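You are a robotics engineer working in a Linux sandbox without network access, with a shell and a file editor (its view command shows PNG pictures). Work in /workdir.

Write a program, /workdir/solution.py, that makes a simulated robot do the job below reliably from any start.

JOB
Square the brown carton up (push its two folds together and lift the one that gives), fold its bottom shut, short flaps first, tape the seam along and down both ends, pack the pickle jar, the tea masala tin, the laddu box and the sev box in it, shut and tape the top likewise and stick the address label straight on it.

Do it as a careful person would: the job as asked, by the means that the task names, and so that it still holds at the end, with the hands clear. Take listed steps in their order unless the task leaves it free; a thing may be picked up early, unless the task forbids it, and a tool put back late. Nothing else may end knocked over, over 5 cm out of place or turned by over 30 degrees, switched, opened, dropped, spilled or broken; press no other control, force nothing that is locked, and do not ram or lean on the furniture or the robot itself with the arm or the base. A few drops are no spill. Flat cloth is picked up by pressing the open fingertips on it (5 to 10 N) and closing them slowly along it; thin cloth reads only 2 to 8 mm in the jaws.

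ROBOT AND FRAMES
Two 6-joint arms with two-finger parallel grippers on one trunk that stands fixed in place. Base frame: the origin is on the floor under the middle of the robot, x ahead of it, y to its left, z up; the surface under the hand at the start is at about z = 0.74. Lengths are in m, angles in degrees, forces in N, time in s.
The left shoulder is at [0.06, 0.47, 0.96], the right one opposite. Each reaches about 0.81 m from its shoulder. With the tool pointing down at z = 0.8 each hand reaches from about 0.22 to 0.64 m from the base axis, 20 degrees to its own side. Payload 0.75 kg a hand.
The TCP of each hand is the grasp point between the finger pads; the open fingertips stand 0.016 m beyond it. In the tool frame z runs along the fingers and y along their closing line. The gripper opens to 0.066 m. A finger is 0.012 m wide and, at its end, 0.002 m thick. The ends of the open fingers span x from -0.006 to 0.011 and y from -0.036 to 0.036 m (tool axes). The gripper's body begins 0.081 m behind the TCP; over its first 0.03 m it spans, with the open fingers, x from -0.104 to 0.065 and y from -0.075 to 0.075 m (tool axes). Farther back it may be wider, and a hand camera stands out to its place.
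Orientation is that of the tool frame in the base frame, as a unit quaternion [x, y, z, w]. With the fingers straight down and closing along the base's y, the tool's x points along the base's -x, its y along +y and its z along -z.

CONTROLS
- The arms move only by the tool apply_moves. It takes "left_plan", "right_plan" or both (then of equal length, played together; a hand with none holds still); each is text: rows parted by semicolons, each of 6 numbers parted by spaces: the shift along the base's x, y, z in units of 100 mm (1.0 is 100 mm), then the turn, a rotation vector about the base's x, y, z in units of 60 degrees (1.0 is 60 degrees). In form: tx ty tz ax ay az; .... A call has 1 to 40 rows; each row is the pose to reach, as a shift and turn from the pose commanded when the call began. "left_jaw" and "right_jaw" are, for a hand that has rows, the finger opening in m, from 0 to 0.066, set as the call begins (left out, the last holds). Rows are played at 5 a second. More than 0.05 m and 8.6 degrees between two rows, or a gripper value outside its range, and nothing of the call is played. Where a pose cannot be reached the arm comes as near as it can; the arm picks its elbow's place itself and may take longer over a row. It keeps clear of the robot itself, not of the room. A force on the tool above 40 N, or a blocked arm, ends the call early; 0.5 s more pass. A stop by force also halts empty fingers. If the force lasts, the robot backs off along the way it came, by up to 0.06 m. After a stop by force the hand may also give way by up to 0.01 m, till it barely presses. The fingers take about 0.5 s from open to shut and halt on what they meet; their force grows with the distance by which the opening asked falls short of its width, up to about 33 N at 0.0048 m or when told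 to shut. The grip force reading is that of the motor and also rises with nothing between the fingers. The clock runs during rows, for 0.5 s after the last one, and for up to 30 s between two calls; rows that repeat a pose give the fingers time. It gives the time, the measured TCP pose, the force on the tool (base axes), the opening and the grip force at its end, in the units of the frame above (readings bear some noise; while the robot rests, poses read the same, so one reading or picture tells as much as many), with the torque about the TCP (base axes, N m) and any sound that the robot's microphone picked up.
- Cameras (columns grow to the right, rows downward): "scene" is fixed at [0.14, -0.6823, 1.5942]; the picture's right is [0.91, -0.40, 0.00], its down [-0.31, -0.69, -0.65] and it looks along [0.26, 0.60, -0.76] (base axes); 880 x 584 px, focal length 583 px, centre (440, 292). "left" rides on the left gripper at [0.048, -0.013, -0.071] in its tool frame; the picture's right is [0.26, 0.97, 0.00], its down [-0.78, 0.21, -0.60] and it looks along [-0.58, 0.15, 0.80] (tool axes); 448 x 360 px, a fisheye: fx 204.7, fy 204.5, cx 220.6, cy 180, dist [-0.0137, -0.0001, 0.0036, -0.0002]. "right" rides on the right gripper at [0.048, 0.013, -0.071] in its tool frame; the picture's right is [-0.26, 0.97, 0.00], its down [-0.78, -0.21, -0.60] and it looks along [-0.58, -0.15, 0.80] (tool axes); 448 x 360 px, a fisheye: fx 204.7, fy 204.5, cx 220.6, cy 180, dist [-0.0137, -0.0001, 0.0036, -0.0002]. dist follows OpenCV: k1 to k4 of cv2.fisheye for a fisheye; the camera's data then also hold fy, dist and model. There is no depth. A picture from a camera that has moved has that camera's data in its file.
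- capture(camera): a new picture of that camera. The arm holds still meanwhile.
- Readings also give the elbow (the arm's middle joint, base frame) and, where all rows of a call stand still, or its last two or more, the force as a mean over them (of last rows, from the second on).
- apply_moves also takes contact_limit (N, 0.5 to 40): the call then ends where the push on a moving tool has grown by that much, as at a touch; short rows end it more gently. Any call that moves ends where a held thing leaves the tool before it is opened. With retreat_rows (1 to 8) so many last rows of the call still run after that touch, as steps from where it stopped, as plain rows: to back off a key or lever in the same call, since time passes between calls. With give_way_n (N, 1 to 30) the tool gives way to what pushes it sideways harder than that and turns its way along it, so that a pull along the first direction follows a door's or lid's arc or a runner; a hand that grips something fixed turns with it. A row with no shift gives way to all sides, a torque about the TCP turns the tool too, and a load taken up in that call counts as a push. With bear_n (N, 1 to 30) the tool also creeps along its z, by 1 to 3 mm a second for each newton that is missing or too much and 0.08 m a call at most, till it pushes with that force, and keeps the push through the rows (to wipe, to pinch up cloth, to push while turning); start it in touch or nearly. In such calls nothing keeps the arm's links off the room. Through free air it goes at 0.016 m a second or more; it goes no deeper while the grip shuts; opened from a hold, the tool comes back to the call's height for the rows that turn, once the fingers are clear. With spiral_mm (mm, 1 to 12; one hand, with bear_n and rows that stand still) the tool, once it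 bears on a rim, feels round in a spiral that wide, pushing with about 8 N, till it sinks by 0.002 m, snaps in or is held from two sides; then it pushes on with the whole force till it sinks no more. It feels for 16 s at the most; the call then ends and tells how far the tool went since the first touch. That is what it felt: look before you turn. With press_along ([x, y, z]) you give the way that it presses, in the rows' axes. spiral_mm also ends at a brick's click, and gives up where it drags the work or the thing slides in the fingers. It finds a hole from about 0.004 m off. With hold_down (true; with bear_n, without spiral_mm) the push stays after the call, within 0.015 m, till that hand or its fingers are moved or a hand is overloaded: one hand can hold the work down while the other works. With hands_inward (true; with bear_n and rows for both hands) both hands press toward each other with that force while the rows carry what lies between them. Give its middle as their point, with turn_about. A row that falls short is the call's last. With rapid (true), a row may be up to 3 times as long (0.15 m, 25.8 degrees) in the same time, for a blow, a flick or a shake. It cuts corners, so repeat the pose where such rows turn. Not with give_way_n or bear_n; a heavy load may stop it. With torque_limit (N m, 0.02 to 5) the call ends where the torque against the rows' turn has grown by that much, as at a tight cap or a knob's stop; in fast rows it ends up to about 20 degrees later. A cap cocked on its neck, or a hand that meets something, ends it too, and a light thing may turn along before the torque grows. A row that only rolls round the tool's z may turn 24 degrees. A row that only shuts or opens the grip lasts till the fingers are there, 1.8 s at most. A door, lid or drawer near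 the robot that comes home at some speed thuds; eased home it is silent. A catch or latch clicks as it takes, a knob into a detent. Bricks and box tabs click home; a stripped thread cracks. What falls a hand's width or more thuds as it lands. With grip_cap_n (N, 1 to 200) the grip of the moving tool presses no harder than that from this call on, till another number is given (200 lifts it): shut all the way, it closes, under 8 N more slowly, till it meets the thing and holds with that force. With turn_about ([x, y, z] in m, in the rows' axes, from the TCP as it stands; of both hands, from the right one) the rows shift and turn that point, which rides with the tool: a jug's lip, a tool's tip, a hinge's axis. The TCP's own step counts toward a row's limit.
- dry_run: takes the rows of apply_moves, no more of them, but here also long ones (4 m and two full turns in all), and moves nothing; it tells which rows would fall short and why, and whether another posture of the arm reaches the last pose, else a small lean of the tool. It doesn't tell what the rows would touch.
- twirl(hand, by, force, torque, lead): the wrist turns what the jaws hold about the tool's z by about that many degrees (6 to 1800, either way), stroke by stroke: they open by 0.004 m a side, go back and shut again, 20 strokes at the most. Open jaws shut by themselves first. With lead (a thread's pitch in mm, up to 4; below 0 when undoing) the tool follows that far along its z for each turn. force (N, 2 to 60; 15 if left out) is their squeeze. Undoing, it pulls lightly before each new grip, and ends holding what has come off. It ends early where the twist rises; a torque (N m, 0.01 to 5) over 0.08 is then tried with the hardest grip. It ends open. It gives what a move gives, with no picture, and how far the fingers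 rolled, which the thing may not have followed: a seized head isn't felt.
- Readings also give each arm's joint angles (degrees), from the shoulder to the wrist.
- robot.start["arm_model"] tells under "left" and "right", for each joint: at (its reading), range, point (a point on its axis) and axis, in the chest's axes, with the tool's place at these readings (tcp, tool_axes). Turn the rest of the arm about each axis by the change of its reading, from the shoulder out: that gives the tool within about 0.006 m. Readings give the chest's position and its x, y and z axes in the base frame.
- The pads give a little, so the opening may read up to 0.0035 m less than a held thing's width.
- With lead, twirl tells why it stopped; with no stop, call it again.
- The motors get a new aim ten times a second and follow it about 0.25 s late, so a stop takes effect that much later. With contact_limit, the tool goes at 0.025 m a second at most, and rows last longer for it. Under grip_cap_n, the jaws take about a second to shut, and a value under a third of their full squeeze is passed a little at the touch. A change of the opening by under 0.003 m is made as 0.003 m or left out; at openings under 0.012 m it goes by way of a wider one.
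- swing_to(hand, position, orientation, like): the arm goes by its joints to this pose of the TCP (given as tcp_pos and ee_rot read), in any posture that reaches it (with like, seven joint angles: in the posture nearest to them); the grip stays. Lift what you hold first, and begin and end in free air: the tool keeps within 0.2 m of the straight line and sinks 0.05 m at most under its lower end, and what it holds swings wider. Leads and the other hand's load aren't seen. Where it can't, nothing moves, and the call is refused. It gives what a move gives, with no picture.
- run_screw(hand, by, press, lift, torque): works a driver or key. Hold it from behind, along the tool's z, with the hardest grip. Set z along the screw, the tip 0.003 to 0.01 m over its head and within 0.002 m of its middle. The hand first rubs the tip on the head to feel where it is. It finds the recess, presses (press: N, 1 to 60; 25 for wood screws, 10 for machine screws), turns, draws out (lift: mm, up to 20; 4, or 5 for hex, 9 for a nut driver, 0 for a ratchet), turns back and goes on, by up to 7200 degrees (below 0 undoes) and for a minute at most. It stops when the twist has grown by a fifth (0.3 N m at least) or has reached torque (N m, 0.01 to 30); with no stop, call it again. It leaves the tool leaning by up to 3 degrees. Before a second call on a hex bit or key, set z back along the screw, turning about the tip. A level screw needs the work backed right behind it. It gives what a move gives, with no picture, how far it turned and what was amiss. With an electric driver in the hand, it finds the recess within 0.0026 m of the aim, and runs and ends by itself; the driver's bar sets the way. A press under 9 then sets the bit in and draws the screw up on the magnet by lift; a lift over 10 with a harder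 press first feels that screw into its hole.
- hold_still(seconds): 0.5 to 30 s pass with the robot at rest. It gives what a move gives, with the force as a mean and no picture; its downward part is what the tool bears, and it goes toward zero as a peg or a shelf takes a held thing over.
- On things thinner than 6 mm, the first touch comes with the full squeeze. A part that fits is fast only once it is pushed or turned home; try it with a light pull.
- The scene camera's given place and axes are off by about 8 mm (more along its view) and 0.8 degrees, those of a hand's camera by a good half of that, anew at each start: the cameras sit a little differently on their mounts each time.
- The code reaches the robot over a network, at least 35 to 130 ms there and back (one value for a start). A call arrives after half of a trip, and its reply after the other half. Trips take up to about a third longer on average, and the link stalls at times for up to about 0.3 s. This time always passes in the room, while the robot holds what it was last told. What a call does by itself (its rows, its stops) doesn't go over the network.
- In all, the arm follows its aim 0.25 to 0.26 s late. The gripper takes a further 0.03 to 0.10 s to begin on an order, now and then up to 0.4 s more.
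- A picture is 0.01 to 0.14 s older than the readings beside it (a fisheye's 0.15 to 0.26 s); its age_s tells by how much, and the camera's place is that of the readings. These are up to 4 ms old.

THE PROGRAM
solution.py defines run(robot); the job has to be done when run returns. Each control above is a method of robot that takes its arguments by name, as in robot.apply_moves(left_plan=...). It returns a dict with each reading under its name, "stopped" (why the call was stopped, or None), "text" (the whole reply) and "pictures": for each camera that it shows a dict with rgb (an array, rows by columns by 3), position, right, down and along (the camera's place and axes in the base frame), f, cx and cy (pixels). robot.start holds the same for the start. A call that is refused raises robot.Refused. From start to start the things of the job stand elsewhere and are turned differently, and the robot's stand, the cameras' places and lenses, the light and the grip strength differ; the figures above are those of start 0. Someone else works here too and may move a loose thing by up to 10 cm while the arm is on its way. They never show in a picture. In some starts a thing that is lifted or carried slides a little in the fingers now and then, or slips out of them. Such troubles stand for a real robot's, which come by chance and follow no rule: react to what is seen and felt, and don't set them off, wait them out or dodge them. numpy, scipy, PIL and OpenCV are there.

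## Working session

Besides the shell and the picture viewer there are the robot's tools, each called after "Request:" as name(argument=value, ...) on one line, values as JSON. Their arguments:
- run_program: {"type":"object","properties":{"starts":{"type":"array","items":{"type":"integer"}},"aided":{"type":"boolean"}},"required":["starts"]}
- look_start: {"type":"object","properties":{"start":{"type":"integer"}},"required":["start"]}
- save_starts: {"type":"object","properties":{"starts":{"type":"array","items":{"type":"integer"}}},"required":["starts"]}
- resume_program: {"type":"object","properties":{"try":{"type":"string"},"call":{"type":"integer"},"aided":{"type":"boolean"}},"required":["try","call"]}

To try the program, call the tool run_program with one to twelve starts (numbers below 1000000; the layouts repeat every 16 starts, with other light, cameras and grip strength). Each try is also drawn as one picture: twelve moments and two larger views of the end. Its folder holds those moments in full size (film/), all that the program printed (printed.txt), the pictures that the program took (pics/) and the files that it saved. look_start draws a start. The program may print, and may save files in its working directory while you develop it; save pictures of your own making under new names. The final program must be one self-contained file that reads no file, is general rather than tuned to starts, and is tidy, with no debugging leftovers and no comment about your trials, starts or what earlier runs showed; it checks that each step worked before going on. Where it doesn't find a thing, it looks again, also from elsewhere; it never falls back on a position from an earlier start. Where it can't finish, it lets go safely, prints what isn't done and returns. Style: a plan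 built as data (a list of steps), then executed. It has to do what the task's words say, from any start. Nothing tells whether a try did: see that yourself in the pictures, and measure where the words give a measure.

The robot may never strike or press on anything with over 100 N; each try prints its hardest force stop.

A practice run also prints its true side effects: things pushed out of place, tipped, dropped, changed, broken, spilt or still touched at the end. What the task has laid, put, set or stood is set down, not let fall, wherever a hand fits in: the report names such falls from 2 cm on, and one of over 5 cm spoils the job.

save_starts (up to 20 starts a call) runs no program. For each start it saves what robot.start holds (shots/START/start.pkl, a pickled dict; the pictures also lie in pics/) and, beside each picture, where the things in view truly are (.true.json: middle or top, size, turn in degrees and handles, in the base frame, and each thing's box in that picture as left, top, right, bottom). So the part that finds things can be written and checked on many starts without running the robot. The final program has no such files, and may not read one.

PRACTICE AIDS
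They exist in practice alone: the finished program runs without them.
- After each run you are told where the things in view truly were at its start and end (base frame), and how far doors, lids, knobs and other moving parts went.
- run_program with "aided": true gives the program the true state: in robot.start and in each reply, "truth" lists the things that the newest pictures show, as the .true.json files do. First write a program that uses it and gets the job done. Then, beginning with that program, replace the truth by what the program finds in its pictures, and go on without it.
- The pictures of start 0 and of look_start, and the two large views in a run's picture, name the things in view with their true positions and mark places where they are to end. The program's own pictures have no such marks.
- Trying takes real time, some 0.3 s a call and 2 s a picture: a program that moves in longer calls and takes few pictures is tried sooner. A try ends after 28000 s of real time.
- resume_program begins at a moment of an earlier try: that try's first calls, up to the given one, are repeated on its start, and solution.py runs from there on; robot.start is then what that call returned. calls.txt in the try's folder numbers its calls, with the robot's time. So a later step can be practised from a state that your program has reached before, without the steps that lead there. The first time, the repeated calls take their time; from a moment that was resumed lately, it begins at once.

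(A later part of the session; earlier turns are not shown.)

```bash
cd /workdir; cp -r src old/src_084; wc -l src/*.py; cat src/k_flaps.py
```

```text
   247 src/a_base.py
   111 src/b_arm.py
   295 src/c_rig.py
   150 src/d_sight.py
   134 src/e_flat.py
   124 src/f_carton.py
    86 src/g_things.py
   213 src/h_job.py
   266 src/i_square.py
   184 src/j_carry.py
   140 src/k_flaps.py
   267 src/l_tape.py
   238 src/m_pack.py
    88 src/z_plan.py
  2543 total


# ---------------------------------------------------------------- folding the flaps

# Where a fingertip goes: the flap's angle, the distance from its hinge and the height over the middle of its board.
RAISE = ((0, 0.055, 0.006), (8, 0.055, 0.006))
FOLD_SHORT = RAISE + ((35, 0.055, 0.006), (60, 0.048, 0.006), (90, 0.035, 0.006), (110, 0.034, 0.004), (126, 0.034, 0.001))
FOLD_OVER_GOODS = FOLD_SHORT[:5] + ((95, 0.034, 0.004), (100, 0.034, 0.001))
FOLD_LONG = RAISE + ((40, 0.055, 0.006), (65, 0.05, 0.006), (90, 0.04, 0.004), (90, 0.04, 0.001))
SPREAD = ((0, 0.052, -0.006), (-30, 0.05, -0.006), (-60, 0.048, -0.006), (-90, 0.045, -0.006))
# A flap that gives more readily than the opposite one is pushed near its hinge, or the carton would slide away under it.
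SPREAD_FURTHER = tuple((angle, radius - 0.022, height) for angle, radius, height in SPREAD)


def stroke(carton, wall, stops, along, *form):
    """A hand's way through stops, from just behind the flap as it stands."""
    angle = getattr(carton, wall)
    if stops == SPREAD:
        stops = ((max(angle, 0) + 14, 0.088, -0.006), (max(angle, 0) + 12, 0.06, -0.006)) + (SPREAD_FURTHER if angle < -15 else stops)
    else:
        c, s = cos_sin(min(angle, 0))
        stops = ((0, FLAP * c + 0.02, 0.024 - FLAP * s), (0, 0.05 * c, 0.024 - FLAP * s)) + stops
    R = attitude(*form)
    return [tips_at(carton.flap(wall, angle) @ vec(along, height, radius), R).ahead(0.004) for angle, radius, height in stops]


def flaps_seen(job, angles, *others):
    """The carton after its flaps were bent to rest at these angles. Flaps that were bent thrice over are taken to lie so."""
    job.look(job.carton.but(**angles), *others)
    if job.attempt > 1:
        job.note_carton(job.carton.but(**angles))
    return job.carton


def push_flaps(job, walls, stops, leans, seconds, back, right_jaws=0.0):
    """Both hands push opposite flaps through their stops, hold them there and go back through some of the stops.

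    Open jaws keep both fingertips on their flap, so that the carton can't turn away."""
    keep_post(job)
    carton = job.carton
    walls, stops, jaws = (dict(zip(HANDS, pair)) for pair in (walls, stops, (0.0, right_jaws)))

    def legs(hand, *form):
        way = stroke(carton, walls[hand], stops[hand], 0.0, *form)
        return [Leg(way[:1], jaws[hand]), Leg(way, jaws[hand], PANELS, [wall + " flap" for wall in walls.values()])]
    forms = job.choose_pair({hand: attitudes(carton.panel(walls[hand]).R[:, 1], leans, *([0], (0, 180)) if jaws[hand] else ())
                             for hand in HANDS}, legs, lambda azimuth, lean, *_: 1e-4 * (max(leans) - lean))
    ways = {hand: legs(hand, *forms[hand])[1].poses for hand in HANDS}
    job.travel(**{hand: ways[hand][0] for hand in HANDS}, jaws=jaws, rest=2)
    job.mind_carton()
    job.move(**{hand: ways[hand][1:] for hand in HANDS}, speed=0.06, free=False)
    job.wait(seconds)
    job.move(**{hand: [way[i] for i in back] + [way[back[-1]].ahead(-0.05)] for hand, way in ways.items()}, speed=0.1)
    return flaps_seen(job, {walls[hand]: 0.58 * stops[hand][-1][0] for hand in HANDS}, carton)


def fold_short_flaps(job):
    left = FOLD_OVER_GOODS if job.carton.under else FOLD_SHORT
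    carton = push_flaps(job, ("left", "right"), (left, FOLD_SHORT), (-5, 5, 15, 25), 6, (6, 5))
    if min(carton.left, carton.right) < 48:
        raise Failure("the short flaps don't stay folded")


def spread_flaps(job, *walls):
    carton = push_flaps(job, walls, (SPREAD, SPREAD), (-10, 0, 10, 20, 30), 2, (4, 3), 0.066)
    if max(getattr(carton, wall) for wall in walls) > -30:
        raise Failure("the flaps don't stay spread")


def raise_flaps(job, *walls):
    carton = push_flaps(job, walls, (RAISE, RAISE), (-15, -5, 5, 15, 25), 2, (2,))
    if min(getattr(carton, wall) for wall in walls) < -28:
        raise Failure("the flaps don't stay up")


def wedge(carton, tilt, sway, flip, across):
    """The way of the open right hand that holds both short flaps down, one by a tip and one by a flank."""
    R = turn(X, sway) @ turn(Y, tilt)
    return [carton.top @ tool(vec(x, across, z) + R @ vec(0.034, 0, 0.016), R @ -Z, R @ X * flip)
            for x, z in ((-0.062, 0.085), (-0.062, 0.04), (-0.049, -0.007))]


def push_long_flap(job, hand, wall, alongs):
    """Pushes a long flap shut and keeps the finger on it. Returns the way back."""
    def legs(hand, *option):
        return [Leg(stroke(job.carton, wall, FOLD_LONG, *option), 0.0, PANELS, [wall + " flap"])]
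    options = [(along, *form) for along in alongs for form in attitudes(job.carton.panel(wall).R[:, 1], (5, 15, 25, 35))]
    way = legs(hand, *job.choose(hand, options, legs, lambda along, *form: 0.15 * abs(along - alongs[0])))[0].poses
    job.travel(**{hand: way[0]}, jaws={hand: 0.0}, rest=1)
    job.move(**{hand: way[1:]}, speed=0.06, rest=1, free=False)
    job.note_carton(job.carton.but(**{wall: 90.0}))
    return way[6:2:-1] + [way[3].ahead(-0.03)]


def cover_short_flaps(job):
    """With the short flaps held down, brings the far flap over them. Returns the way of the left hand, which still holds it."""
    if min(job.carton.left, job.carton.right) < 48:
        fold_short_flaps(job)
    carton = job.carton
    arc = [carton.toward(carton.but(far=46.0), share) for share in np.linspace(0, 1, 5)]

    def legs(hand, *option):
        if hand == "right":
            return [Leg(wedge(carton, *option), 0.066, ignore=("left flap", "right flap"))]
        return [Leg([pinch(step, "far", *option, away=away)], width, ignore=FLAPS[1:])
                for step, away, width in ((arc[0], 1, 0.03), (arc[0], 0, 0.03), (arc[-1], 0, 0.004))]
    job.solids["far flap"] = [step.solids()[PANELS.index("far flap")] for step in arc]
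    options = job.choose_pair({"left": product((-75, -68), (1, -1), [-0.088], [0.022]),
                               "right": product((24, 28), range(-30, 31, 5), (1, -1), (-0.03, -0.02, -0.01, 0))}, legs)
    job.note_carton(carton)
    grips = [pinch(step, "far", *options["left"]) for step in arc]
    holding = wedge(carton, *options["right"])
    job.travel(left=grips[0].ahead(-0.045), right=holding[0], jaws={"left": 0.03, "right": 0.066}, rest=2)
    job.mind_carton()
    job.move(left=grips[0], speed=0.05, rest=1)
    job.move(jaws={"left": 0.0}, rest=4, free=False)
    if job.width("left") < 0.0012:
        raise Failure("the far flap was missed")
    job.move(right=holding[1:], speed=0.06, rest=1, free=False)
    job.move(left=grips[1:], spin=20, rest=1, free=False)
    job.move(right=holding[1::-1], speed=0.08)
    job.note_carton(arc[-1].but(left=88.0, right=88.0))
    return grips


def fold_long_flaps(job):
    """Brings both long flaps over the short ones and creases them shut."""
    keep_post(job)
    grips = cover_short_flaps(job) if max(job.carton.near, job.carton.far) < 30 else None
    right = push_long_flap(job, "right", "near", (0.035, 0.02, 0.0, -0.02))
    if grips:
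        job.move(left=grips[2], jaws={"left": 0.03}, rest=1)
        job.move(left=grips[2].ahead(-0.085))
        job.note_carton(job.carton.but(far=25.0))
    left = push_long_flap(job, "left", "far", (-0.03, -0.015, -0.045, -0.06))
    job.wait(6)
    job.move(left=left, right=right, speed=0.08)
    carton = flaps_seen(job, dict(near=52.0, far=50.0, left=87.0, right=87.0))
    if min(carton.near, carton.far) < 35:
        raise Failure("the long flaps don't stay folded")
```

```bash
cd /workdir; cat src/j_carry.py; cat src/z_plan.py
```

```text
# ---------------------------------------------------------------- carrying and turning the carton

# How far the carton may be shoved, and how far it turns on the way.
SHOVES = ([(distance, 0) for distance in (0.02, 0.035, 0.05, 0.065, 0.08, 0.11)]
          + [(distance, side * 200 * distance) for distance in (0.05, 0.08, 0.11, 0.14, 0.17) for side in (-1, 1)])


def pinch(carton, wall, slant, flip, along, depth=0.016, away=0.0):
    """The tool's pose with its pads on a flap, the hand slanting along the hinge. An away of 1 draws it off the flap."""
    return carton.flap(wall) @ tool(vec(along, 0, FLAP - depth), turn(Y, slant) @ -Z, Y * flip).ahead(-away * (0.024 + 1.3 * depth))


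def lifted(start, end, lift):
    return [start.toward(end, share).but(lift=lift * min(1, 8 * share, 8 * (1 - share))) for share in np.linspace(0, 1, 17)]


def free_spot(job, carton, xs, ys):
    """The carton at that one of the places where it has room, the first of each being the handiest."""
    return max((carton.but(x=x, y=y) for x, y in product(xs, ys)),
               key=lambda c: min(job.carton_room(c), 0.02) - 0.2 * np.hypot(c.x - xs[0], c.y - ys[0]))


def lying_spot(job, carton):
    return free_spot(job, carton.but(yaw=-90.0), (0.435, 0.45), (0.0, 0.02, -0.02, 0.04, -0.04))


def carrying(job, end):
    """The room that the hands have to carry the carton by its short flaps, their grips and the carton's way."""
    start = job.carton
    way = [start.toward(start.but(left=0.0, right=0.0), share) for share in (0, 0.33, 0.67)]
    way += lifted(start.but(left=0.0, right=0.0), end.but(left=0.0, right=0.0), 0.015)

    def legs(hand, *option):
        poses = [pinch(carton, hand, *option) for carton in way[:1] + way[3::2]]
        return [Leg([pinch(start, hand, *option, 1), poses[0]], 0.03, [hand + " flap"]), Leg(poses, 0.0, ignore=PANELS)]
    options = product(range(-60, 61, 10), (1, -1), (-0.03, -0.015, 0, 0.015, 0.03), (0.016, 0.007)[:1 + bool(start.roll)])
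    return *job.best_pair(options, legs, lambda slant, flip, along, depth: 0.1 * abs(along) + 0.3 * (0.016 - depth)), way


def carry(job, end):
    """Takes the carton by its two short flaps and sets it down elsewhere."""
    start = job.carton
    room, grips, way = carrying(job, end)
    if room < CRAMPED:
        raise Failure("the hands have no room to carry the carton")

    def hands(carton, away=0.0):
        return {hand: pinch(carton, hand, *grips[hand], away) for hand in HANDS}
    job.travel(**hands(start, 1), jaws=dict.fromkeys(HANDS, 0.034), rest=2)
    job.mind_carton()
    job.move(**hands(start, 0.8), speed=0.06, rest=1)
    job.move(**hands(start), speed=0.05, rest=1)
    job.move(jaws=dict.fromkeys(HANDS, 0.0), rest=4, free=False)
    if min(map(job.width, HANDS)) < 0.0012:
        raise Failure("a short flap was missed")
    job.guesses.append(way[-1])
    job.move(**{hand: [hands(carton)[hand] for carton in way] for hand in HANDS}, speed=0.08, spin=25, rest=1, free=False)
    job.note_carton(way[-1])
    job.move(jaws=dict.fromkeys(HANDS, 0.03), rest=3)
    job.back_off(*HANDS)
    job.post, carton = way[-1], job.look(way[-1], start)
    if carton.roll != end.roll or carton.pose.gap(way[-1].pose)[0] > 0.025 or abs(carton.yaw - end.yaw) > 10:
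        raise Failure("the carton isn't where it was to be set")


def stand_up(job):
    """Stands the carton, working end up, clear of the goods and yet with all of it in the left arm's reach."""
    y = np.clip(min(job.places[name].p[1] for name in GOODS) - 0.225, -0.03, 0.01)
    x = min(0.375, 0.39 + 1.7 * y)
    end = free_spot(job, job.carton.but(roll=0.0, yaw=-90.0), (x, x - 0.015, x + 0.015), (y, y - 0.02, y + 0.02))
    if job.carton.roll and carrying(job, end)[0] < 0.003:
        carry(job, lying_spot(job, job.carton))
    carry(job, end)


def hug(carton, hand, splay, slant, flip, gap):
    """The tool's pose with open jaws astride a near upright edge, the edge of one pad on the end wall."""
    near = -X * SIDE[hand]
    c, s = cos_sin(splay)
    along = -(Y * s + near * c) * cos_sin(slant)[0] - Z * cos_sin(slant)[1]
    pose = tool(near * 0.041 + Y * (BOARD / 2 + gap) + Z * 0.008, along, (near * s - Y * c) * flip)
    return carton.panel(hand) @ pose @ Pose((0.006 * np.sign(pose.R[1, 0]), 0.033 * flip, -0.016))


def hugging(job):
    """The room that the hands have to take the carton between them and lay it down, their grips and the carton's way."""
    start = job.carton
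    way = lifted(start, lying_spot(job, start.but(roll=-90.0)), 0.008)

    def legs(hand, *option):
        return [Leg([hug(start, hand, *option, 0.008).ahead(-0.04), hug(start, hand, *option, 0)], 0.066, PANELS),
                Leg([hug(carton, hand, *option, -0.016) for carton in way[::2]], 0.066, ignore=PANELS)]
    return *job.best_pair(product((45, 50, 55), range(20, 51, 5), (1, -1)), legs,
                          lambda splay, slant, flip: 1e-4 * (abs(splay - 55) + abs(slant - 35))), way


def shoved(carton, wall, distance, yaw):
    """The carton's way as it is pushed away from one of its walls, along an arc."""
    way = [carton]
    for _ in range(4):
        x, y, _ = way[-1].pose.p - distance / 4 * way[-1].but(yaw=way[-1].yaw + yaw / 8).panel(wall).R[:, 1]
        way.append(carton.but(x=x, y=y, yaw=way[-1].yaw + yaw / 4))
    return way


def shoving(job, wall, way):
    """The room, the hand and its legs for pushing the standing carton along a way with open jaws.

    They push on that wall, or, if the carton stands open on its bottom, on the inside of the opposite one."""
    start = way[0]
    out = start.panel(wall).R[:, 1]
    spots = [start.panel(wall) @ vec(0, 0.007, min(0.02, TABLE + 0.083 - start.pose.p[2]))]
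    if start.under and max(start[4:8]) < 20:
        spots.append(start.panel(WALLS[WALLS.index(wall) ^ 1]) @ vec(0, -0.007, 0.032))

    def legs(hand, spot, *form):
        first = tips_at(spot, attitude(*form))
        return [Leg([first.shifted(0.02 * out)], 0.066),
                Leg([carton.pose @ start.pose.inv() @ first for carton in way], 0.066, ignore=PANELS + GOODS * bool(start.under))]
    options = [(spot, *form) for spot in spots for form in attitudes(out, (25, 35, 45), (-25, 0, 25), (0, 180))]
    best = [(*job.ranked(hand, options, legs, lambda spot, azimuth, lean, sway, roll: 2e-4 * abs(sway))[0], hand) for hand in HANDS]
    room, option, hand = max(best, key=lambda choice: choice[0])
    return room, hand, legs(hand, *option)


def shove(job, way, hand, legs):
    job.park(other(hand))
    job.travel(**{hand: legs[0].poses[0]}, jaws={hand: 0.066}, rest=1)
    job.move(**{hand: legs[1].poses}, speed=0.05, spin=15, rest=1)
    job.note_carton(way[-1])
    job.back_off(hand)
    job.look(way[-1], way[2])


def make_room(job, room):
    """Shoves the carton about, if need be, till the room that is asked for is there. Short straight pushes from the near side are best."""
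    def worth(wall, way):
        with job.supposing(way[-1]):
            cost = np.dot(way[0].pose.gap(way[-1].pose), (0.03, 3e-5)) + 0.004 * (wall != "near")
            return min(room(), job.carton_room(way[-1]), 0.01) - cost
    for _ in range(4):
        present = room()
        if present > 0.004:
            return
        ways = [(wall, shoved(job.carton, wall, *size)) for wall in WALLS for size in SHOVES]
        ranking = sorted(((worth(wall, way), wall, way) for wall, way in ways), reverse=True)
        plans = ((way, *shoving(job, wall, way)) for value, wall, way in ranking if value > present)
        plan = next(((way, hand, legs) for way, slack, hand, legs in plans if slack > CRAMPED / 2), None)
        if plan is None:
            return
        LOG('  shove', plan[1], fmt(job.carton), fmt(plan[0][-1]), round(present, 4), round(ranking[0][0], 4))
        shove(job, *plan)


def keep_post(job):
    """Shoves the carton back to where it was last set down, if it has slid off."""
    make_room(job, lambda: 0.015 - np.dot(job.carton.pose.gap(job.post.pose), (1, 0.0015)) / 3)


def tip_over(job):
    """Takes the carton between both hands and lays it down, its taped end away from the robot."""
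    if job.carton.roll:
        return
    make_room(job, lambda: hugging(job)[0])
    room, grips, way = hugging(job)
    if room < CRAMPED:
        raise Failure("the hands have no room to tip the carton over")
    start, end = way[0], way[-1]
    job.guesses += [end.flipped(), end.but(roll=0.0)]

    def hands(carton, gap, back=0.0):
        return {hand: hug(carton, hand, *grips[hand], gap).ahead(-back) for hand in HANDS}
    job.travel(**hands(start, 0.008, 0.04), jaws=dict.fromkeys(HANDS, 0.066), rest=2)
    job.mind_carton()
    job.move(**hands(start, 0.008), speed=0.05, rest=1)
    job.move(**hands(start, -0.016), speed=0.03, rest=2, free=False)
    job.move(**{hand: [hands(carton, -0.016)[hand] for carton in way] for hand in HANDS}, speed=0.07, spin=25, rest=1, free=False)
    job.move(**hands(end, 0.008), speed=0.05)
    job.note_carton(end.flipped())
    job.back_off(*HANDS)
    if job.look(end.flipped(), start.toward(end.but(roll=0.0), 0.3)).roll == 0:
        raise Failure("the carton did not tip over")


# ---------------------------------------------------------------- the plan

def close_end(end):
    return [(f"clear the place for taping the {end}", clear_station),
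            (f"bring the carton to the tape gun for its {end}", bring_to_tape),
            (f"fold the {end}'s short flaps", fold_short_flaps),
            (f"fold the {end}'s long flaps", fold_long_flaps),
            (f"tape the {end}", tape_seam)]


PLAN = [("find the flat carton", calibrate),
        ("find the other things", survey),
        ("square the carton up", square_up),
        ("stand it bottom up", stand_up),
        *close_end("bottom"),
        ("tip the carton over", tip_over),
        ("stand it on its bottom", stand_up),
        ("spread the short flaps", spread_flaps, "left", "right"),
        ("spread the long flaps", spread_flaps, "far", "near"),
        *[(f"pack the {name}", pack, name) for name in GOODS],
        ("see that all is packed", check_packing),
        ("raise the long flaps", raise_flaps, "far", "near"),
        ("raise the short flaps", raise_flaps, "left", "right"),
        *close_end("top"),
        ("put the tape gun back", return_gun),
        ("stick the label on", stick_label),
        ("press the label down", smooth_label),
        ("take the hands away", Job.park, *HANDS)]


def withdraw(job):
    """Lets go of the carton, puts back what the hands hold and takes them clear of everything."""
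    job.wait(1.5)
    for hand in HANDS:
        job.sync(hand)
    for hand, (name, _) in list(job.held.items()):
        if name != LABEL and job.width(hand) < 0.012:
            job.note_let_go(hand)
            job.note_thing(name, job.places[name])
    empty = [hand for hand in HANDS if hand not in job.held]
    pinching = [hand for hand in empty if 0.0012 < job.width(hand) < 0.008]
    if empty:
        job.move(jaws={hand: 0.03 if hand in pinching else job.width(hand) + 0.012 for hand in empty}, rest=3, grip_cap_n=200)
    if pinching:
        with suppress(Failure):
            job.move(**{hand: job.goal(hand).ahead(-0.04) for hand in pinching}, speed=0.06)
    job.back_off(*HANDS)
    if "left" in job.held:
        put_back(job)
    job.park("left")
    if job.holds(GUN):
        put_gun_back(job)
    job.park("right")


def carry_out(job, step, *arguments):
    """Does a step, starting afresh if it fails. Returns what stood in the way in the end, if anything."""
    for job.attempt in range(5):
        try:
            if job.attempt:
                withdraw(job)
                if job.carton:
                    job.look()
            step(job, *arguments)
            return None
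        except Exception as failure:
            LOG(*troubled(job, failure))
            trouble = failure
    return trouble


def give_up(job, trouble, index):
    for _ in range(3):
        with suppress(Exception):
            withdraw(job)
            break
    print(f"Stopped, as {trouble}. Not done:", "; ".join(words for words, *_ in PLAN[index:]))


def run(robot):
    job = Job(robot)
    for index, (_, *step) in enumerate(PLAN):
        trouble = carry_out(job, *step)
        if trouble:
            return give_up(job, trouble, index)
    print("The carton is packed, taped and labelled.")
```

```bash
cd /workdir; cat src/l_tape.py
```

```text
# ---------------------------------------------------------------- taping

# The gun's frame lies on its roller's axis, x toward its nose. In the hand its nose sinks till its tail finds a rest.
GUN_GRIP = tool(vec(-0.19, 0.034, -0.004), turn(Y, -48) @ -Z, -Y)
SUNK_GRIP = GUN_GRIP.turned(Y, -5).shifted(-0.003 * Z)
GUN_ROLL = vec(-0.11, 0.06, 0)
GUN_BALLS = np.array([(0, 0, z, 0.014) for z in (-0.014, 0.014)] + [(-0.037, 0.005, z, 0.022) for z in (-0.008, 0.008)]
                     + [(-0.11 + 0.028 * c, 0.06 + 0.028 * s, 0, 0.031) for c, s in map(cos_sin, range(0, 360, 60))]
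                     + [(x, 0.005, -0.015, 0.018) for x in (-0.07, -0.1, -0.13, -0.16)]
                     + [(x, 0.034, 0, 0.017) for x in (-0.18, -0.215, -0.25, -0.284)])

# Where the roller is sent, along the seam and above the hinges, and the gun's lean. What lies inside the carton gives the push.
TO_FIRST_END = ((0.14, -0.042, -12),)
UP_FIRST_END = ((0.12, -0.042, -12), (0.078, -0.042, -12), (0.078, -0.049, -12), (0.078, 0.0, -12), (0.122, -0.008, -10))
ONTO_SEAM = ((0.128, 0.034, -3), (0.092, 0.034, 3), (0.092, -0.008, 4), (0.088, 0.03, 4), (0.066, 0.03, 5), (0.064, -0.008, 5),
             (0.04, -0.008, 6))
ALONG_SEAM = ((0.0, -0.008, 8), (-0.05, -0.009, 10), (-0.1, -0.009, 12))
ROUND_LAST_EDGE = ((-0.1, 0.026, 20), (-0.12, 0.026, 45), (-0.138, 0.018, 60), (-0.135, -0.011, 65), (-0.106, -0.011, 65),
                   (-0.096, 0.005, 65), (-0.135, -0.002, 65))
DOWN_LAST_END = ((-0.135, -0.02, 65), (-0.096, -0.02, 65), (-0.096, -0.042, 65))
CUT = ((-0.098, -0.045, 52), (-0.098, -0.048, 42), (-0.1, -0.05, 34), (-0.15, -0.05, 42))

# How far the carton may slide along the base's x, and turn, while its flaps are folded.
DRIFTS = ((0.006, -1), (0.014, 4))


def gun_way(carton, stops, grip):
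    poses = []
    for x, z, lean in stops:
        nose = turn(Y, -lean) @ -Z
        poses.append(carton.top @ Pose((x, 0, z), np.column_stack([nose, np.cross(-Y, nose), -Y])) @ grip)
    return poses


def pressing(carton, x, y, heights, *form):
    """A hand's way down onto a point of the carton's top."""
    return [tips_at(carton.top @ vec(x, y, z), attitude(*form)) for z in heights]


def lift_to_spare(pose):
    """How far the right shoulder is from giving way under the arm and the gun, reckoned as a length."""
    weights = np.array([pose.ahead(-HAND_LENGTH).p, pose @ (SUNK_GRIP.inv() @ GUN_ROLL)])
    return 0.6 * (0.528 - np.linalg.norm((weights - shoulder("right"))[:, :2], axis=1) @ (0.64, 0.36))


def room_with_gun(job, legs):
    job.load["right"], load = carried(SUNK_GRIP, GUN_BALLS), job.load["right"]
    room = job.room("right", legs)
    job.load["right"] = load
    return min(room, *(lift_to_spare(pose) for leg in legs for pose in leg.poses))


def drawn_gun(job, place):
    """The room that the hand has at the gun's handle, and the place to which its jaws turn the gun for that."""
    def legs(hand, yaw):
        return [Leg([place.turned(Z, yaw, place @ GUN_ROLL) @ GUN_GRIP], 0.062, ignore=(GUN, "table"))]
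    room, (yaw,) = job.ranked("right", [(yaw,) for yaw in range(-10, 11, 5)], legs, lambda yaw: 5e-4 * abs(yaw))[0]
    return room, place.turned(Z, yaw, place @ GUN_ROLL)


def gun_leg(place):
    """The hand's way as it lays the gun down at a place."""
    return Leg([(place @ GUN_GRIP).shifted(0.07 * Z), place @ GUN_GRIP], 0.062, ignore=(GUN, "table"))


def station(job):
    """Where the gun can best be led over the carton's seam and down both ends: the room for that, and the carton there."""
    stops = TO_FIRST_END + ONTO_SEAM[::6] + ALONG_SEAM[2:] + ROUND_LAST_EDGE[1:3] + DOWN_LAST_END[::2] + CUT[2:]

    def legs(carton):
        return [Leg(gun_way(carton.but(x=carton.x + shift, yaw=carton.yaw + yaw), stops, SUNK_GRIP), 0.022, ignore=PANELS + (GUN,))
                for shift, yaw in DRIFTS]

    def roughly(carton):
        lift = min(lift_to_spare(pose) for leg in legs(carton) for pose in leg.poses)
        reach = job.ease("left", [pinch(carton.but(lift=0.015), "left", 30, 1, -0.015)])[1]
        return min(job.carton_room(carton) + 0.008, lift, reach + 0.006, 0.013)

    def room(carton):
        with job.supposing(carton):
            at_gun = drawn_gun(job, job.places[GUN])[0] + 0.005 if GUN in job.solids else AMPLE
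            return min(roughly(carton), at_gun, room_with_gun(job, legs(carton)))
    places = product(np.arange(0.36, 0.44, 0.01), np.arange(-0.16, -0.04, 0.01), range(-41, -28, 3))
    cartons = sorted((job.carton.but(x=x, y=y, yaw=yaw, left=0.0, right=0.0) for x, y, yaw in places), key=roughly)[-100:]
    best = max(cartons, key=lambda carton: room(carton) + 0.02 * (carton.y - carton.x))
    LOG('  station', np.round(best[:3], 3), round(room(best), 4), 'rough', round(roughly(best), 4), 'lift', round(min(lift_to_spare(pose) for leg in legs(best) for pose in leg.poses), 4))
    return room(best), best


def spare_spot(job):
    """A place on the bare table, as near as may be, where the gun can lie for the while."""
    top = find_table_top(job.scan("right"))
    place = job.places[GUN]

    def worth(spot):
        on_table = min(cv2.pointPolygonTest(top, point[:2].tolist(), True) for point in spot @ GUN_BALLS[:, :3])
        room = min(on_table, job.gaps(carried(spot.inv(), GUN_BALLS)[None], ignore=(GUN, "table"))[0])
        return (min(room, room_with_gun(job, [gun_leg(spot)])) if room > 0.005 else room - 0.1) - np.dot(spot.gap(place), (0.008, 5e-5))
    spot = max((flat_pose(x, y, yaw, place.p[2]) @ Pose(-GUN_ROLL) for x, y, yaw in product(
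        np.arange(0.42, 0.72, 0.02), np.arange(-0.62, -0.24, 0.01), range(-30, 31, 10))), key=worth)
    LOG('  spare', (spot @ GUN_ROLL).round(3), round(heading(spot.R[:, 0])), round(worth(spot), 4), 'from', (place @ GUN_ROLL).round(3), 'top', top.min(0).round(2), top.max(0).round(2))
    return spot if worth(spot) > 0 else None


def clear_station(job):
    """Lays the gun aside for the while, if it lies where the carton has to stand for taping."""
    room = station(job)[0]
    if room > 0.008:
        return
    solids = job.solids.pop(GUN)
    room_without, carton = station(job)
    job.solids[GUN] = solids
    if room_without > room + 0.003:
        with job.supposing(job.carton, carton):
            spot = spare_spot(job)
        if spot:
            take_gun(job)
            job.gun_home, job.gun_rest = job.gun_home or job.gun_rest, spot
            put_gun_back(job)


def return_gun(job):
    """Brings the gun back if it was laid aside, once the carton is out of its way."""
    if job.gun_home:
        balls = np.r_[carried(job.gun_home.inv(), GUN_BALLS), job.sweep("right", gun_leg(job.gun_home))[-1]][None]
        make_room(job, lambda: job.gaps(balls, ignore=set(job.solids) - set(PANELS))[0] - 0.008)
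        job.gun_rest = job.gun_home
        put_gun_back(job)


def bring_to_tape(job):
    carry(job, station(job)[1])


def take_gun(job):
    found = job.find(GUN)
    room, place = drawn_gun(job, found)
    LOG('  draw', round(room, 4), round(place.gap(found)[1]))
    if room < CRAMPED:
        raise Failure("the hand has no room at the gun")
    job.travel(right=(place @ GUN_GRIP).shifted(0.07 * Z), jaws={"right": 0.062}, rest=2)
    place = job.confirm(GUN) @ found.inv() @ place
    grip = place @ GUN_GRIP
    job.move(right=grip.shifted(0.03 * Z), rest=1)
    job.move(right=grip, speed=0.05, rest=1)
    job.move(jaws={"right": 0.0}, rest=5, free=False)
    if not 0.017 < job.width("right") < 0.027:
        raise Failure("the gun's handle was missed")
    job.gun_rest = job.gun_rest or place
    job.note_held("right", GUN, SUNK_GRIP, GUN_BALLS)
    job.move(right=grip.shifted(0.07 * Z), speed=0.06, rest=2)


def gun_in_hand(job):
    """The tool's pose in the frame of the gun that it holds, as its camera shows it."""
    expected = job.pose("right") @ job.held["right"][1].inv()
    pose, quality = find_held(job.view("right"), GUN, expected, GUN_GRIP.p, vec(0.008, 0.002, 0.006, 0.02, 0.06, 0.01))
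    if job.width("right") < 0.015:
        raise Failure("the gun has slipped out of the hand")
    if quality > 0.4:
        job.note_held("right", GUN, pose.inv() @ job.pose("right"), GUN_BALLS)
    LOG('  grip', (GUN_GRIP.to(job.held["right"][1]) * np.repeat([1000, 57.3], 3)).round(1), round(quality, 2), job.width("right"))
    return job.held["right"][1]


def put_gun_back(job):
    """Lays the gun where it is to rest, and takes it up again if it comes to lie elsewhere."""
    home = job.gun_rest
    for _ in range(3):
        if not job.holds(GUN):
            take_gun(job)
        job.travel(right=(home @ GUN_GRIP).shifted(0.06 * Z), speed=0.15, spin=30, rest=2)
        grip = home @ Pose((gun_in_hand(job).p[0], *GUN_GRIP.p[1:]), GUN_GRIP.R)
        job.move(right=grip.shifted(0.03 * Z), speed=0.05, rest=1)
        with suppress(Slipped):
            job.move(right=grip, speed=0.025, rest=1, free=False)
        job.move(jaws={"right": 0.055}, rest=3)
        job.note_let_go("right")
        job.move(right=grip.shifted(0.08 * Z), rest=2)
        place, quality = find_thing([job.view("right")], GUN, home)
        job.note_thing(GUN, place if quality > 0.4 else job.find(GUN))
        place = job.places[GUN]
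        if np.linalg.norm(place @ GUN_ROLL - home @ GUN_ROLL) < 0.02 and place.gap(home)[1] < 10:
            job.gun_rest = None
            return
    raise Failure("the gun won't lie where it is put")


def tape_seam(job):
    """Lays one strip up one end, along the seam and down the other end, while the left hand holds the carton."""
    keep_post(job)
    carton = job.carton
    shut = carton.shut()

    def lead(stops, free=False):
        job.move(right=gun_way(carton, stops, job.held["right"][1]), speed=0.05, spin=20, rest=1, free=free)

    def sweep(stops):
        return job.sweep("right", Leg(gun_way(carton, stops, job.held["right"][1]), 0.022))
    take_gun(job)
    job.travel(right=gun_way(carton, TO_FIRST_END, gun_in_hand(job))[0], speed=0.15, spin=30, rest=2)
    gun_in_hand(job)

    def hold(hand, x, *form):
        return [Leg(pressing(carton, x, 0, (0.075, 0.03, 0.0), *form), 0.066, PANELS, FLAPS)]
    forms = attitudes(-carton.top.R[:, 0], (20, 30, 40, 50), [0], (0, 180))
    x, *form = job.choose("left", [(x, *form) for x in (-0.01, -0.03) for form in forms], hold,
                          beside=sweep(UP_FIRST_END[-2:] + ONTO_SEAM))
    holding = pressing(carton, x, 0, (0.075, 0.03, -0.014), *form)
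    job.travel(left=holding[0], jaws={"left": 0.066}, rest=1)
    job.move(left=holding[1:], speed=0.05, rest=1, free=False)
    job.note_carton(shut)
    lead(TO_FIRST_END, free=True)
    lead(UP_FIRST_END)
    lead(ONTO_SEAM)

    def anchor(hand, x, *form):
        down = pressing(carton, x, 0.052, [0.006], *form)[0]
        return [Leg([down.ahead(-0.05), down], 0.04, PANELS)]
    forms = product(carton.yaw + np.arange(60, 121, 15), (25, 35, 45, 55), [0], (0, 180))
    x, *form = job.choose("left", [(x, *form) for form in forms for x in (-0.04, 0.0, 0.04)], anchor,
                          beside=sweep(ONTO_SEAM[-1:] + ALONG_SEAM + ROUND_LAST_EDGE[1::2] + CUT[2:3]))
    anchoring = anchor("left", x, *form)[0].poses
    job.move(left=holding[1], speed=0.06)
    job.travel(left=anchoring[0], jaws={"left": 0.04}, speed=0.15)
    job.move(left=[anchoring[1].shifted(0.006 * Z), anchoring[1].shifted(-0.016 * Z)], speed=0.05, rest=1, free=False)
    for stops in (ALONG_SEAM, ROUND_LAST_EDGE, DOWN_LAST_END, CUT):
        lead(stops)
    job.move(left=anchoring[::-1], speed=0.06)
    job.park("left")
    job.back_off("right")
    put_gun_back(job)
    job.look(shut)
    bare = bare_spots(job)
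    if len(bare) > min(job.attempt, 2) or any(abs(spot) < 0.15 for spot in bare):
        job.note_carton(carton.but(x=job.carton.x, y=job.carton.y, yaw=job.carton.yaw))
        raise Failure("the tape has gaps")


def tape_contrast(view, carton, spot):
    """How clearly a picture shows tape at a distance from the seam's middle; NaN if it doesn't show the spot."""
    down = max(abs(spot) - LENGTH / 2 - BOARD, 0)
    middle = carton.top @ vec(spot - np.sign(spot) * down, 0, BOARD / 2 - down)
    along, across, up = carton.top.R.T
    along, normal = (up, np.sign(spot) * along) if down else (along, up)
    offsets = np.array([(-0.038, -0.032), (-0.016, -0.01), (0.01, 0.016), (0.032, 0.038)])
    pixels = view.project(middle + offsets[..., None, None] * across + np.outer((-0.003, 0, 0.003), along))
    if unit(view.pose.p - middle) @ normal < 0.3 or not view.shows(pixels).all():
        return np.nan
    red, _, blue = (sample(view.rgb[..., i].astype(float), pixels).mean((1, 2)) for i in range(3))
    if blue[[0, 3]].max() > 215:
        return np.nan
    changes = [min(values[1] - values[0], values[2] - values[3]) for values in (np.log(red / (blue + 1)), np.log(blue + 1))]
    return max(changes)


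def bare_spots(job):
    """The places along the seam and down the ends where pictures show card and none shows tape."""
    carton = job.carton
    views = job.views + [job.peek(hand, carton.top @ vec(end * 0.109, 0, -0.02), carton.yaw + swing, 38, 0.2)
                         for hand, end, swing in (("left", -1, -15), ("right", 1, 140))]
    half = np.r_[np.arange(0.009, 0.1, 0.018), 0.121, 0.139, 0.158]
    contrasts = {spot: np.fmax.reduce([tape_contrast(view, carton, spot) for view in views]) for spot in np.r_[-half[::-1], half]}
    LOG('  tape', np.round(list(contrasts.values()), 2))
    return [spot for spot, contrast in contrasts.items() if contrast < 0.06]
```

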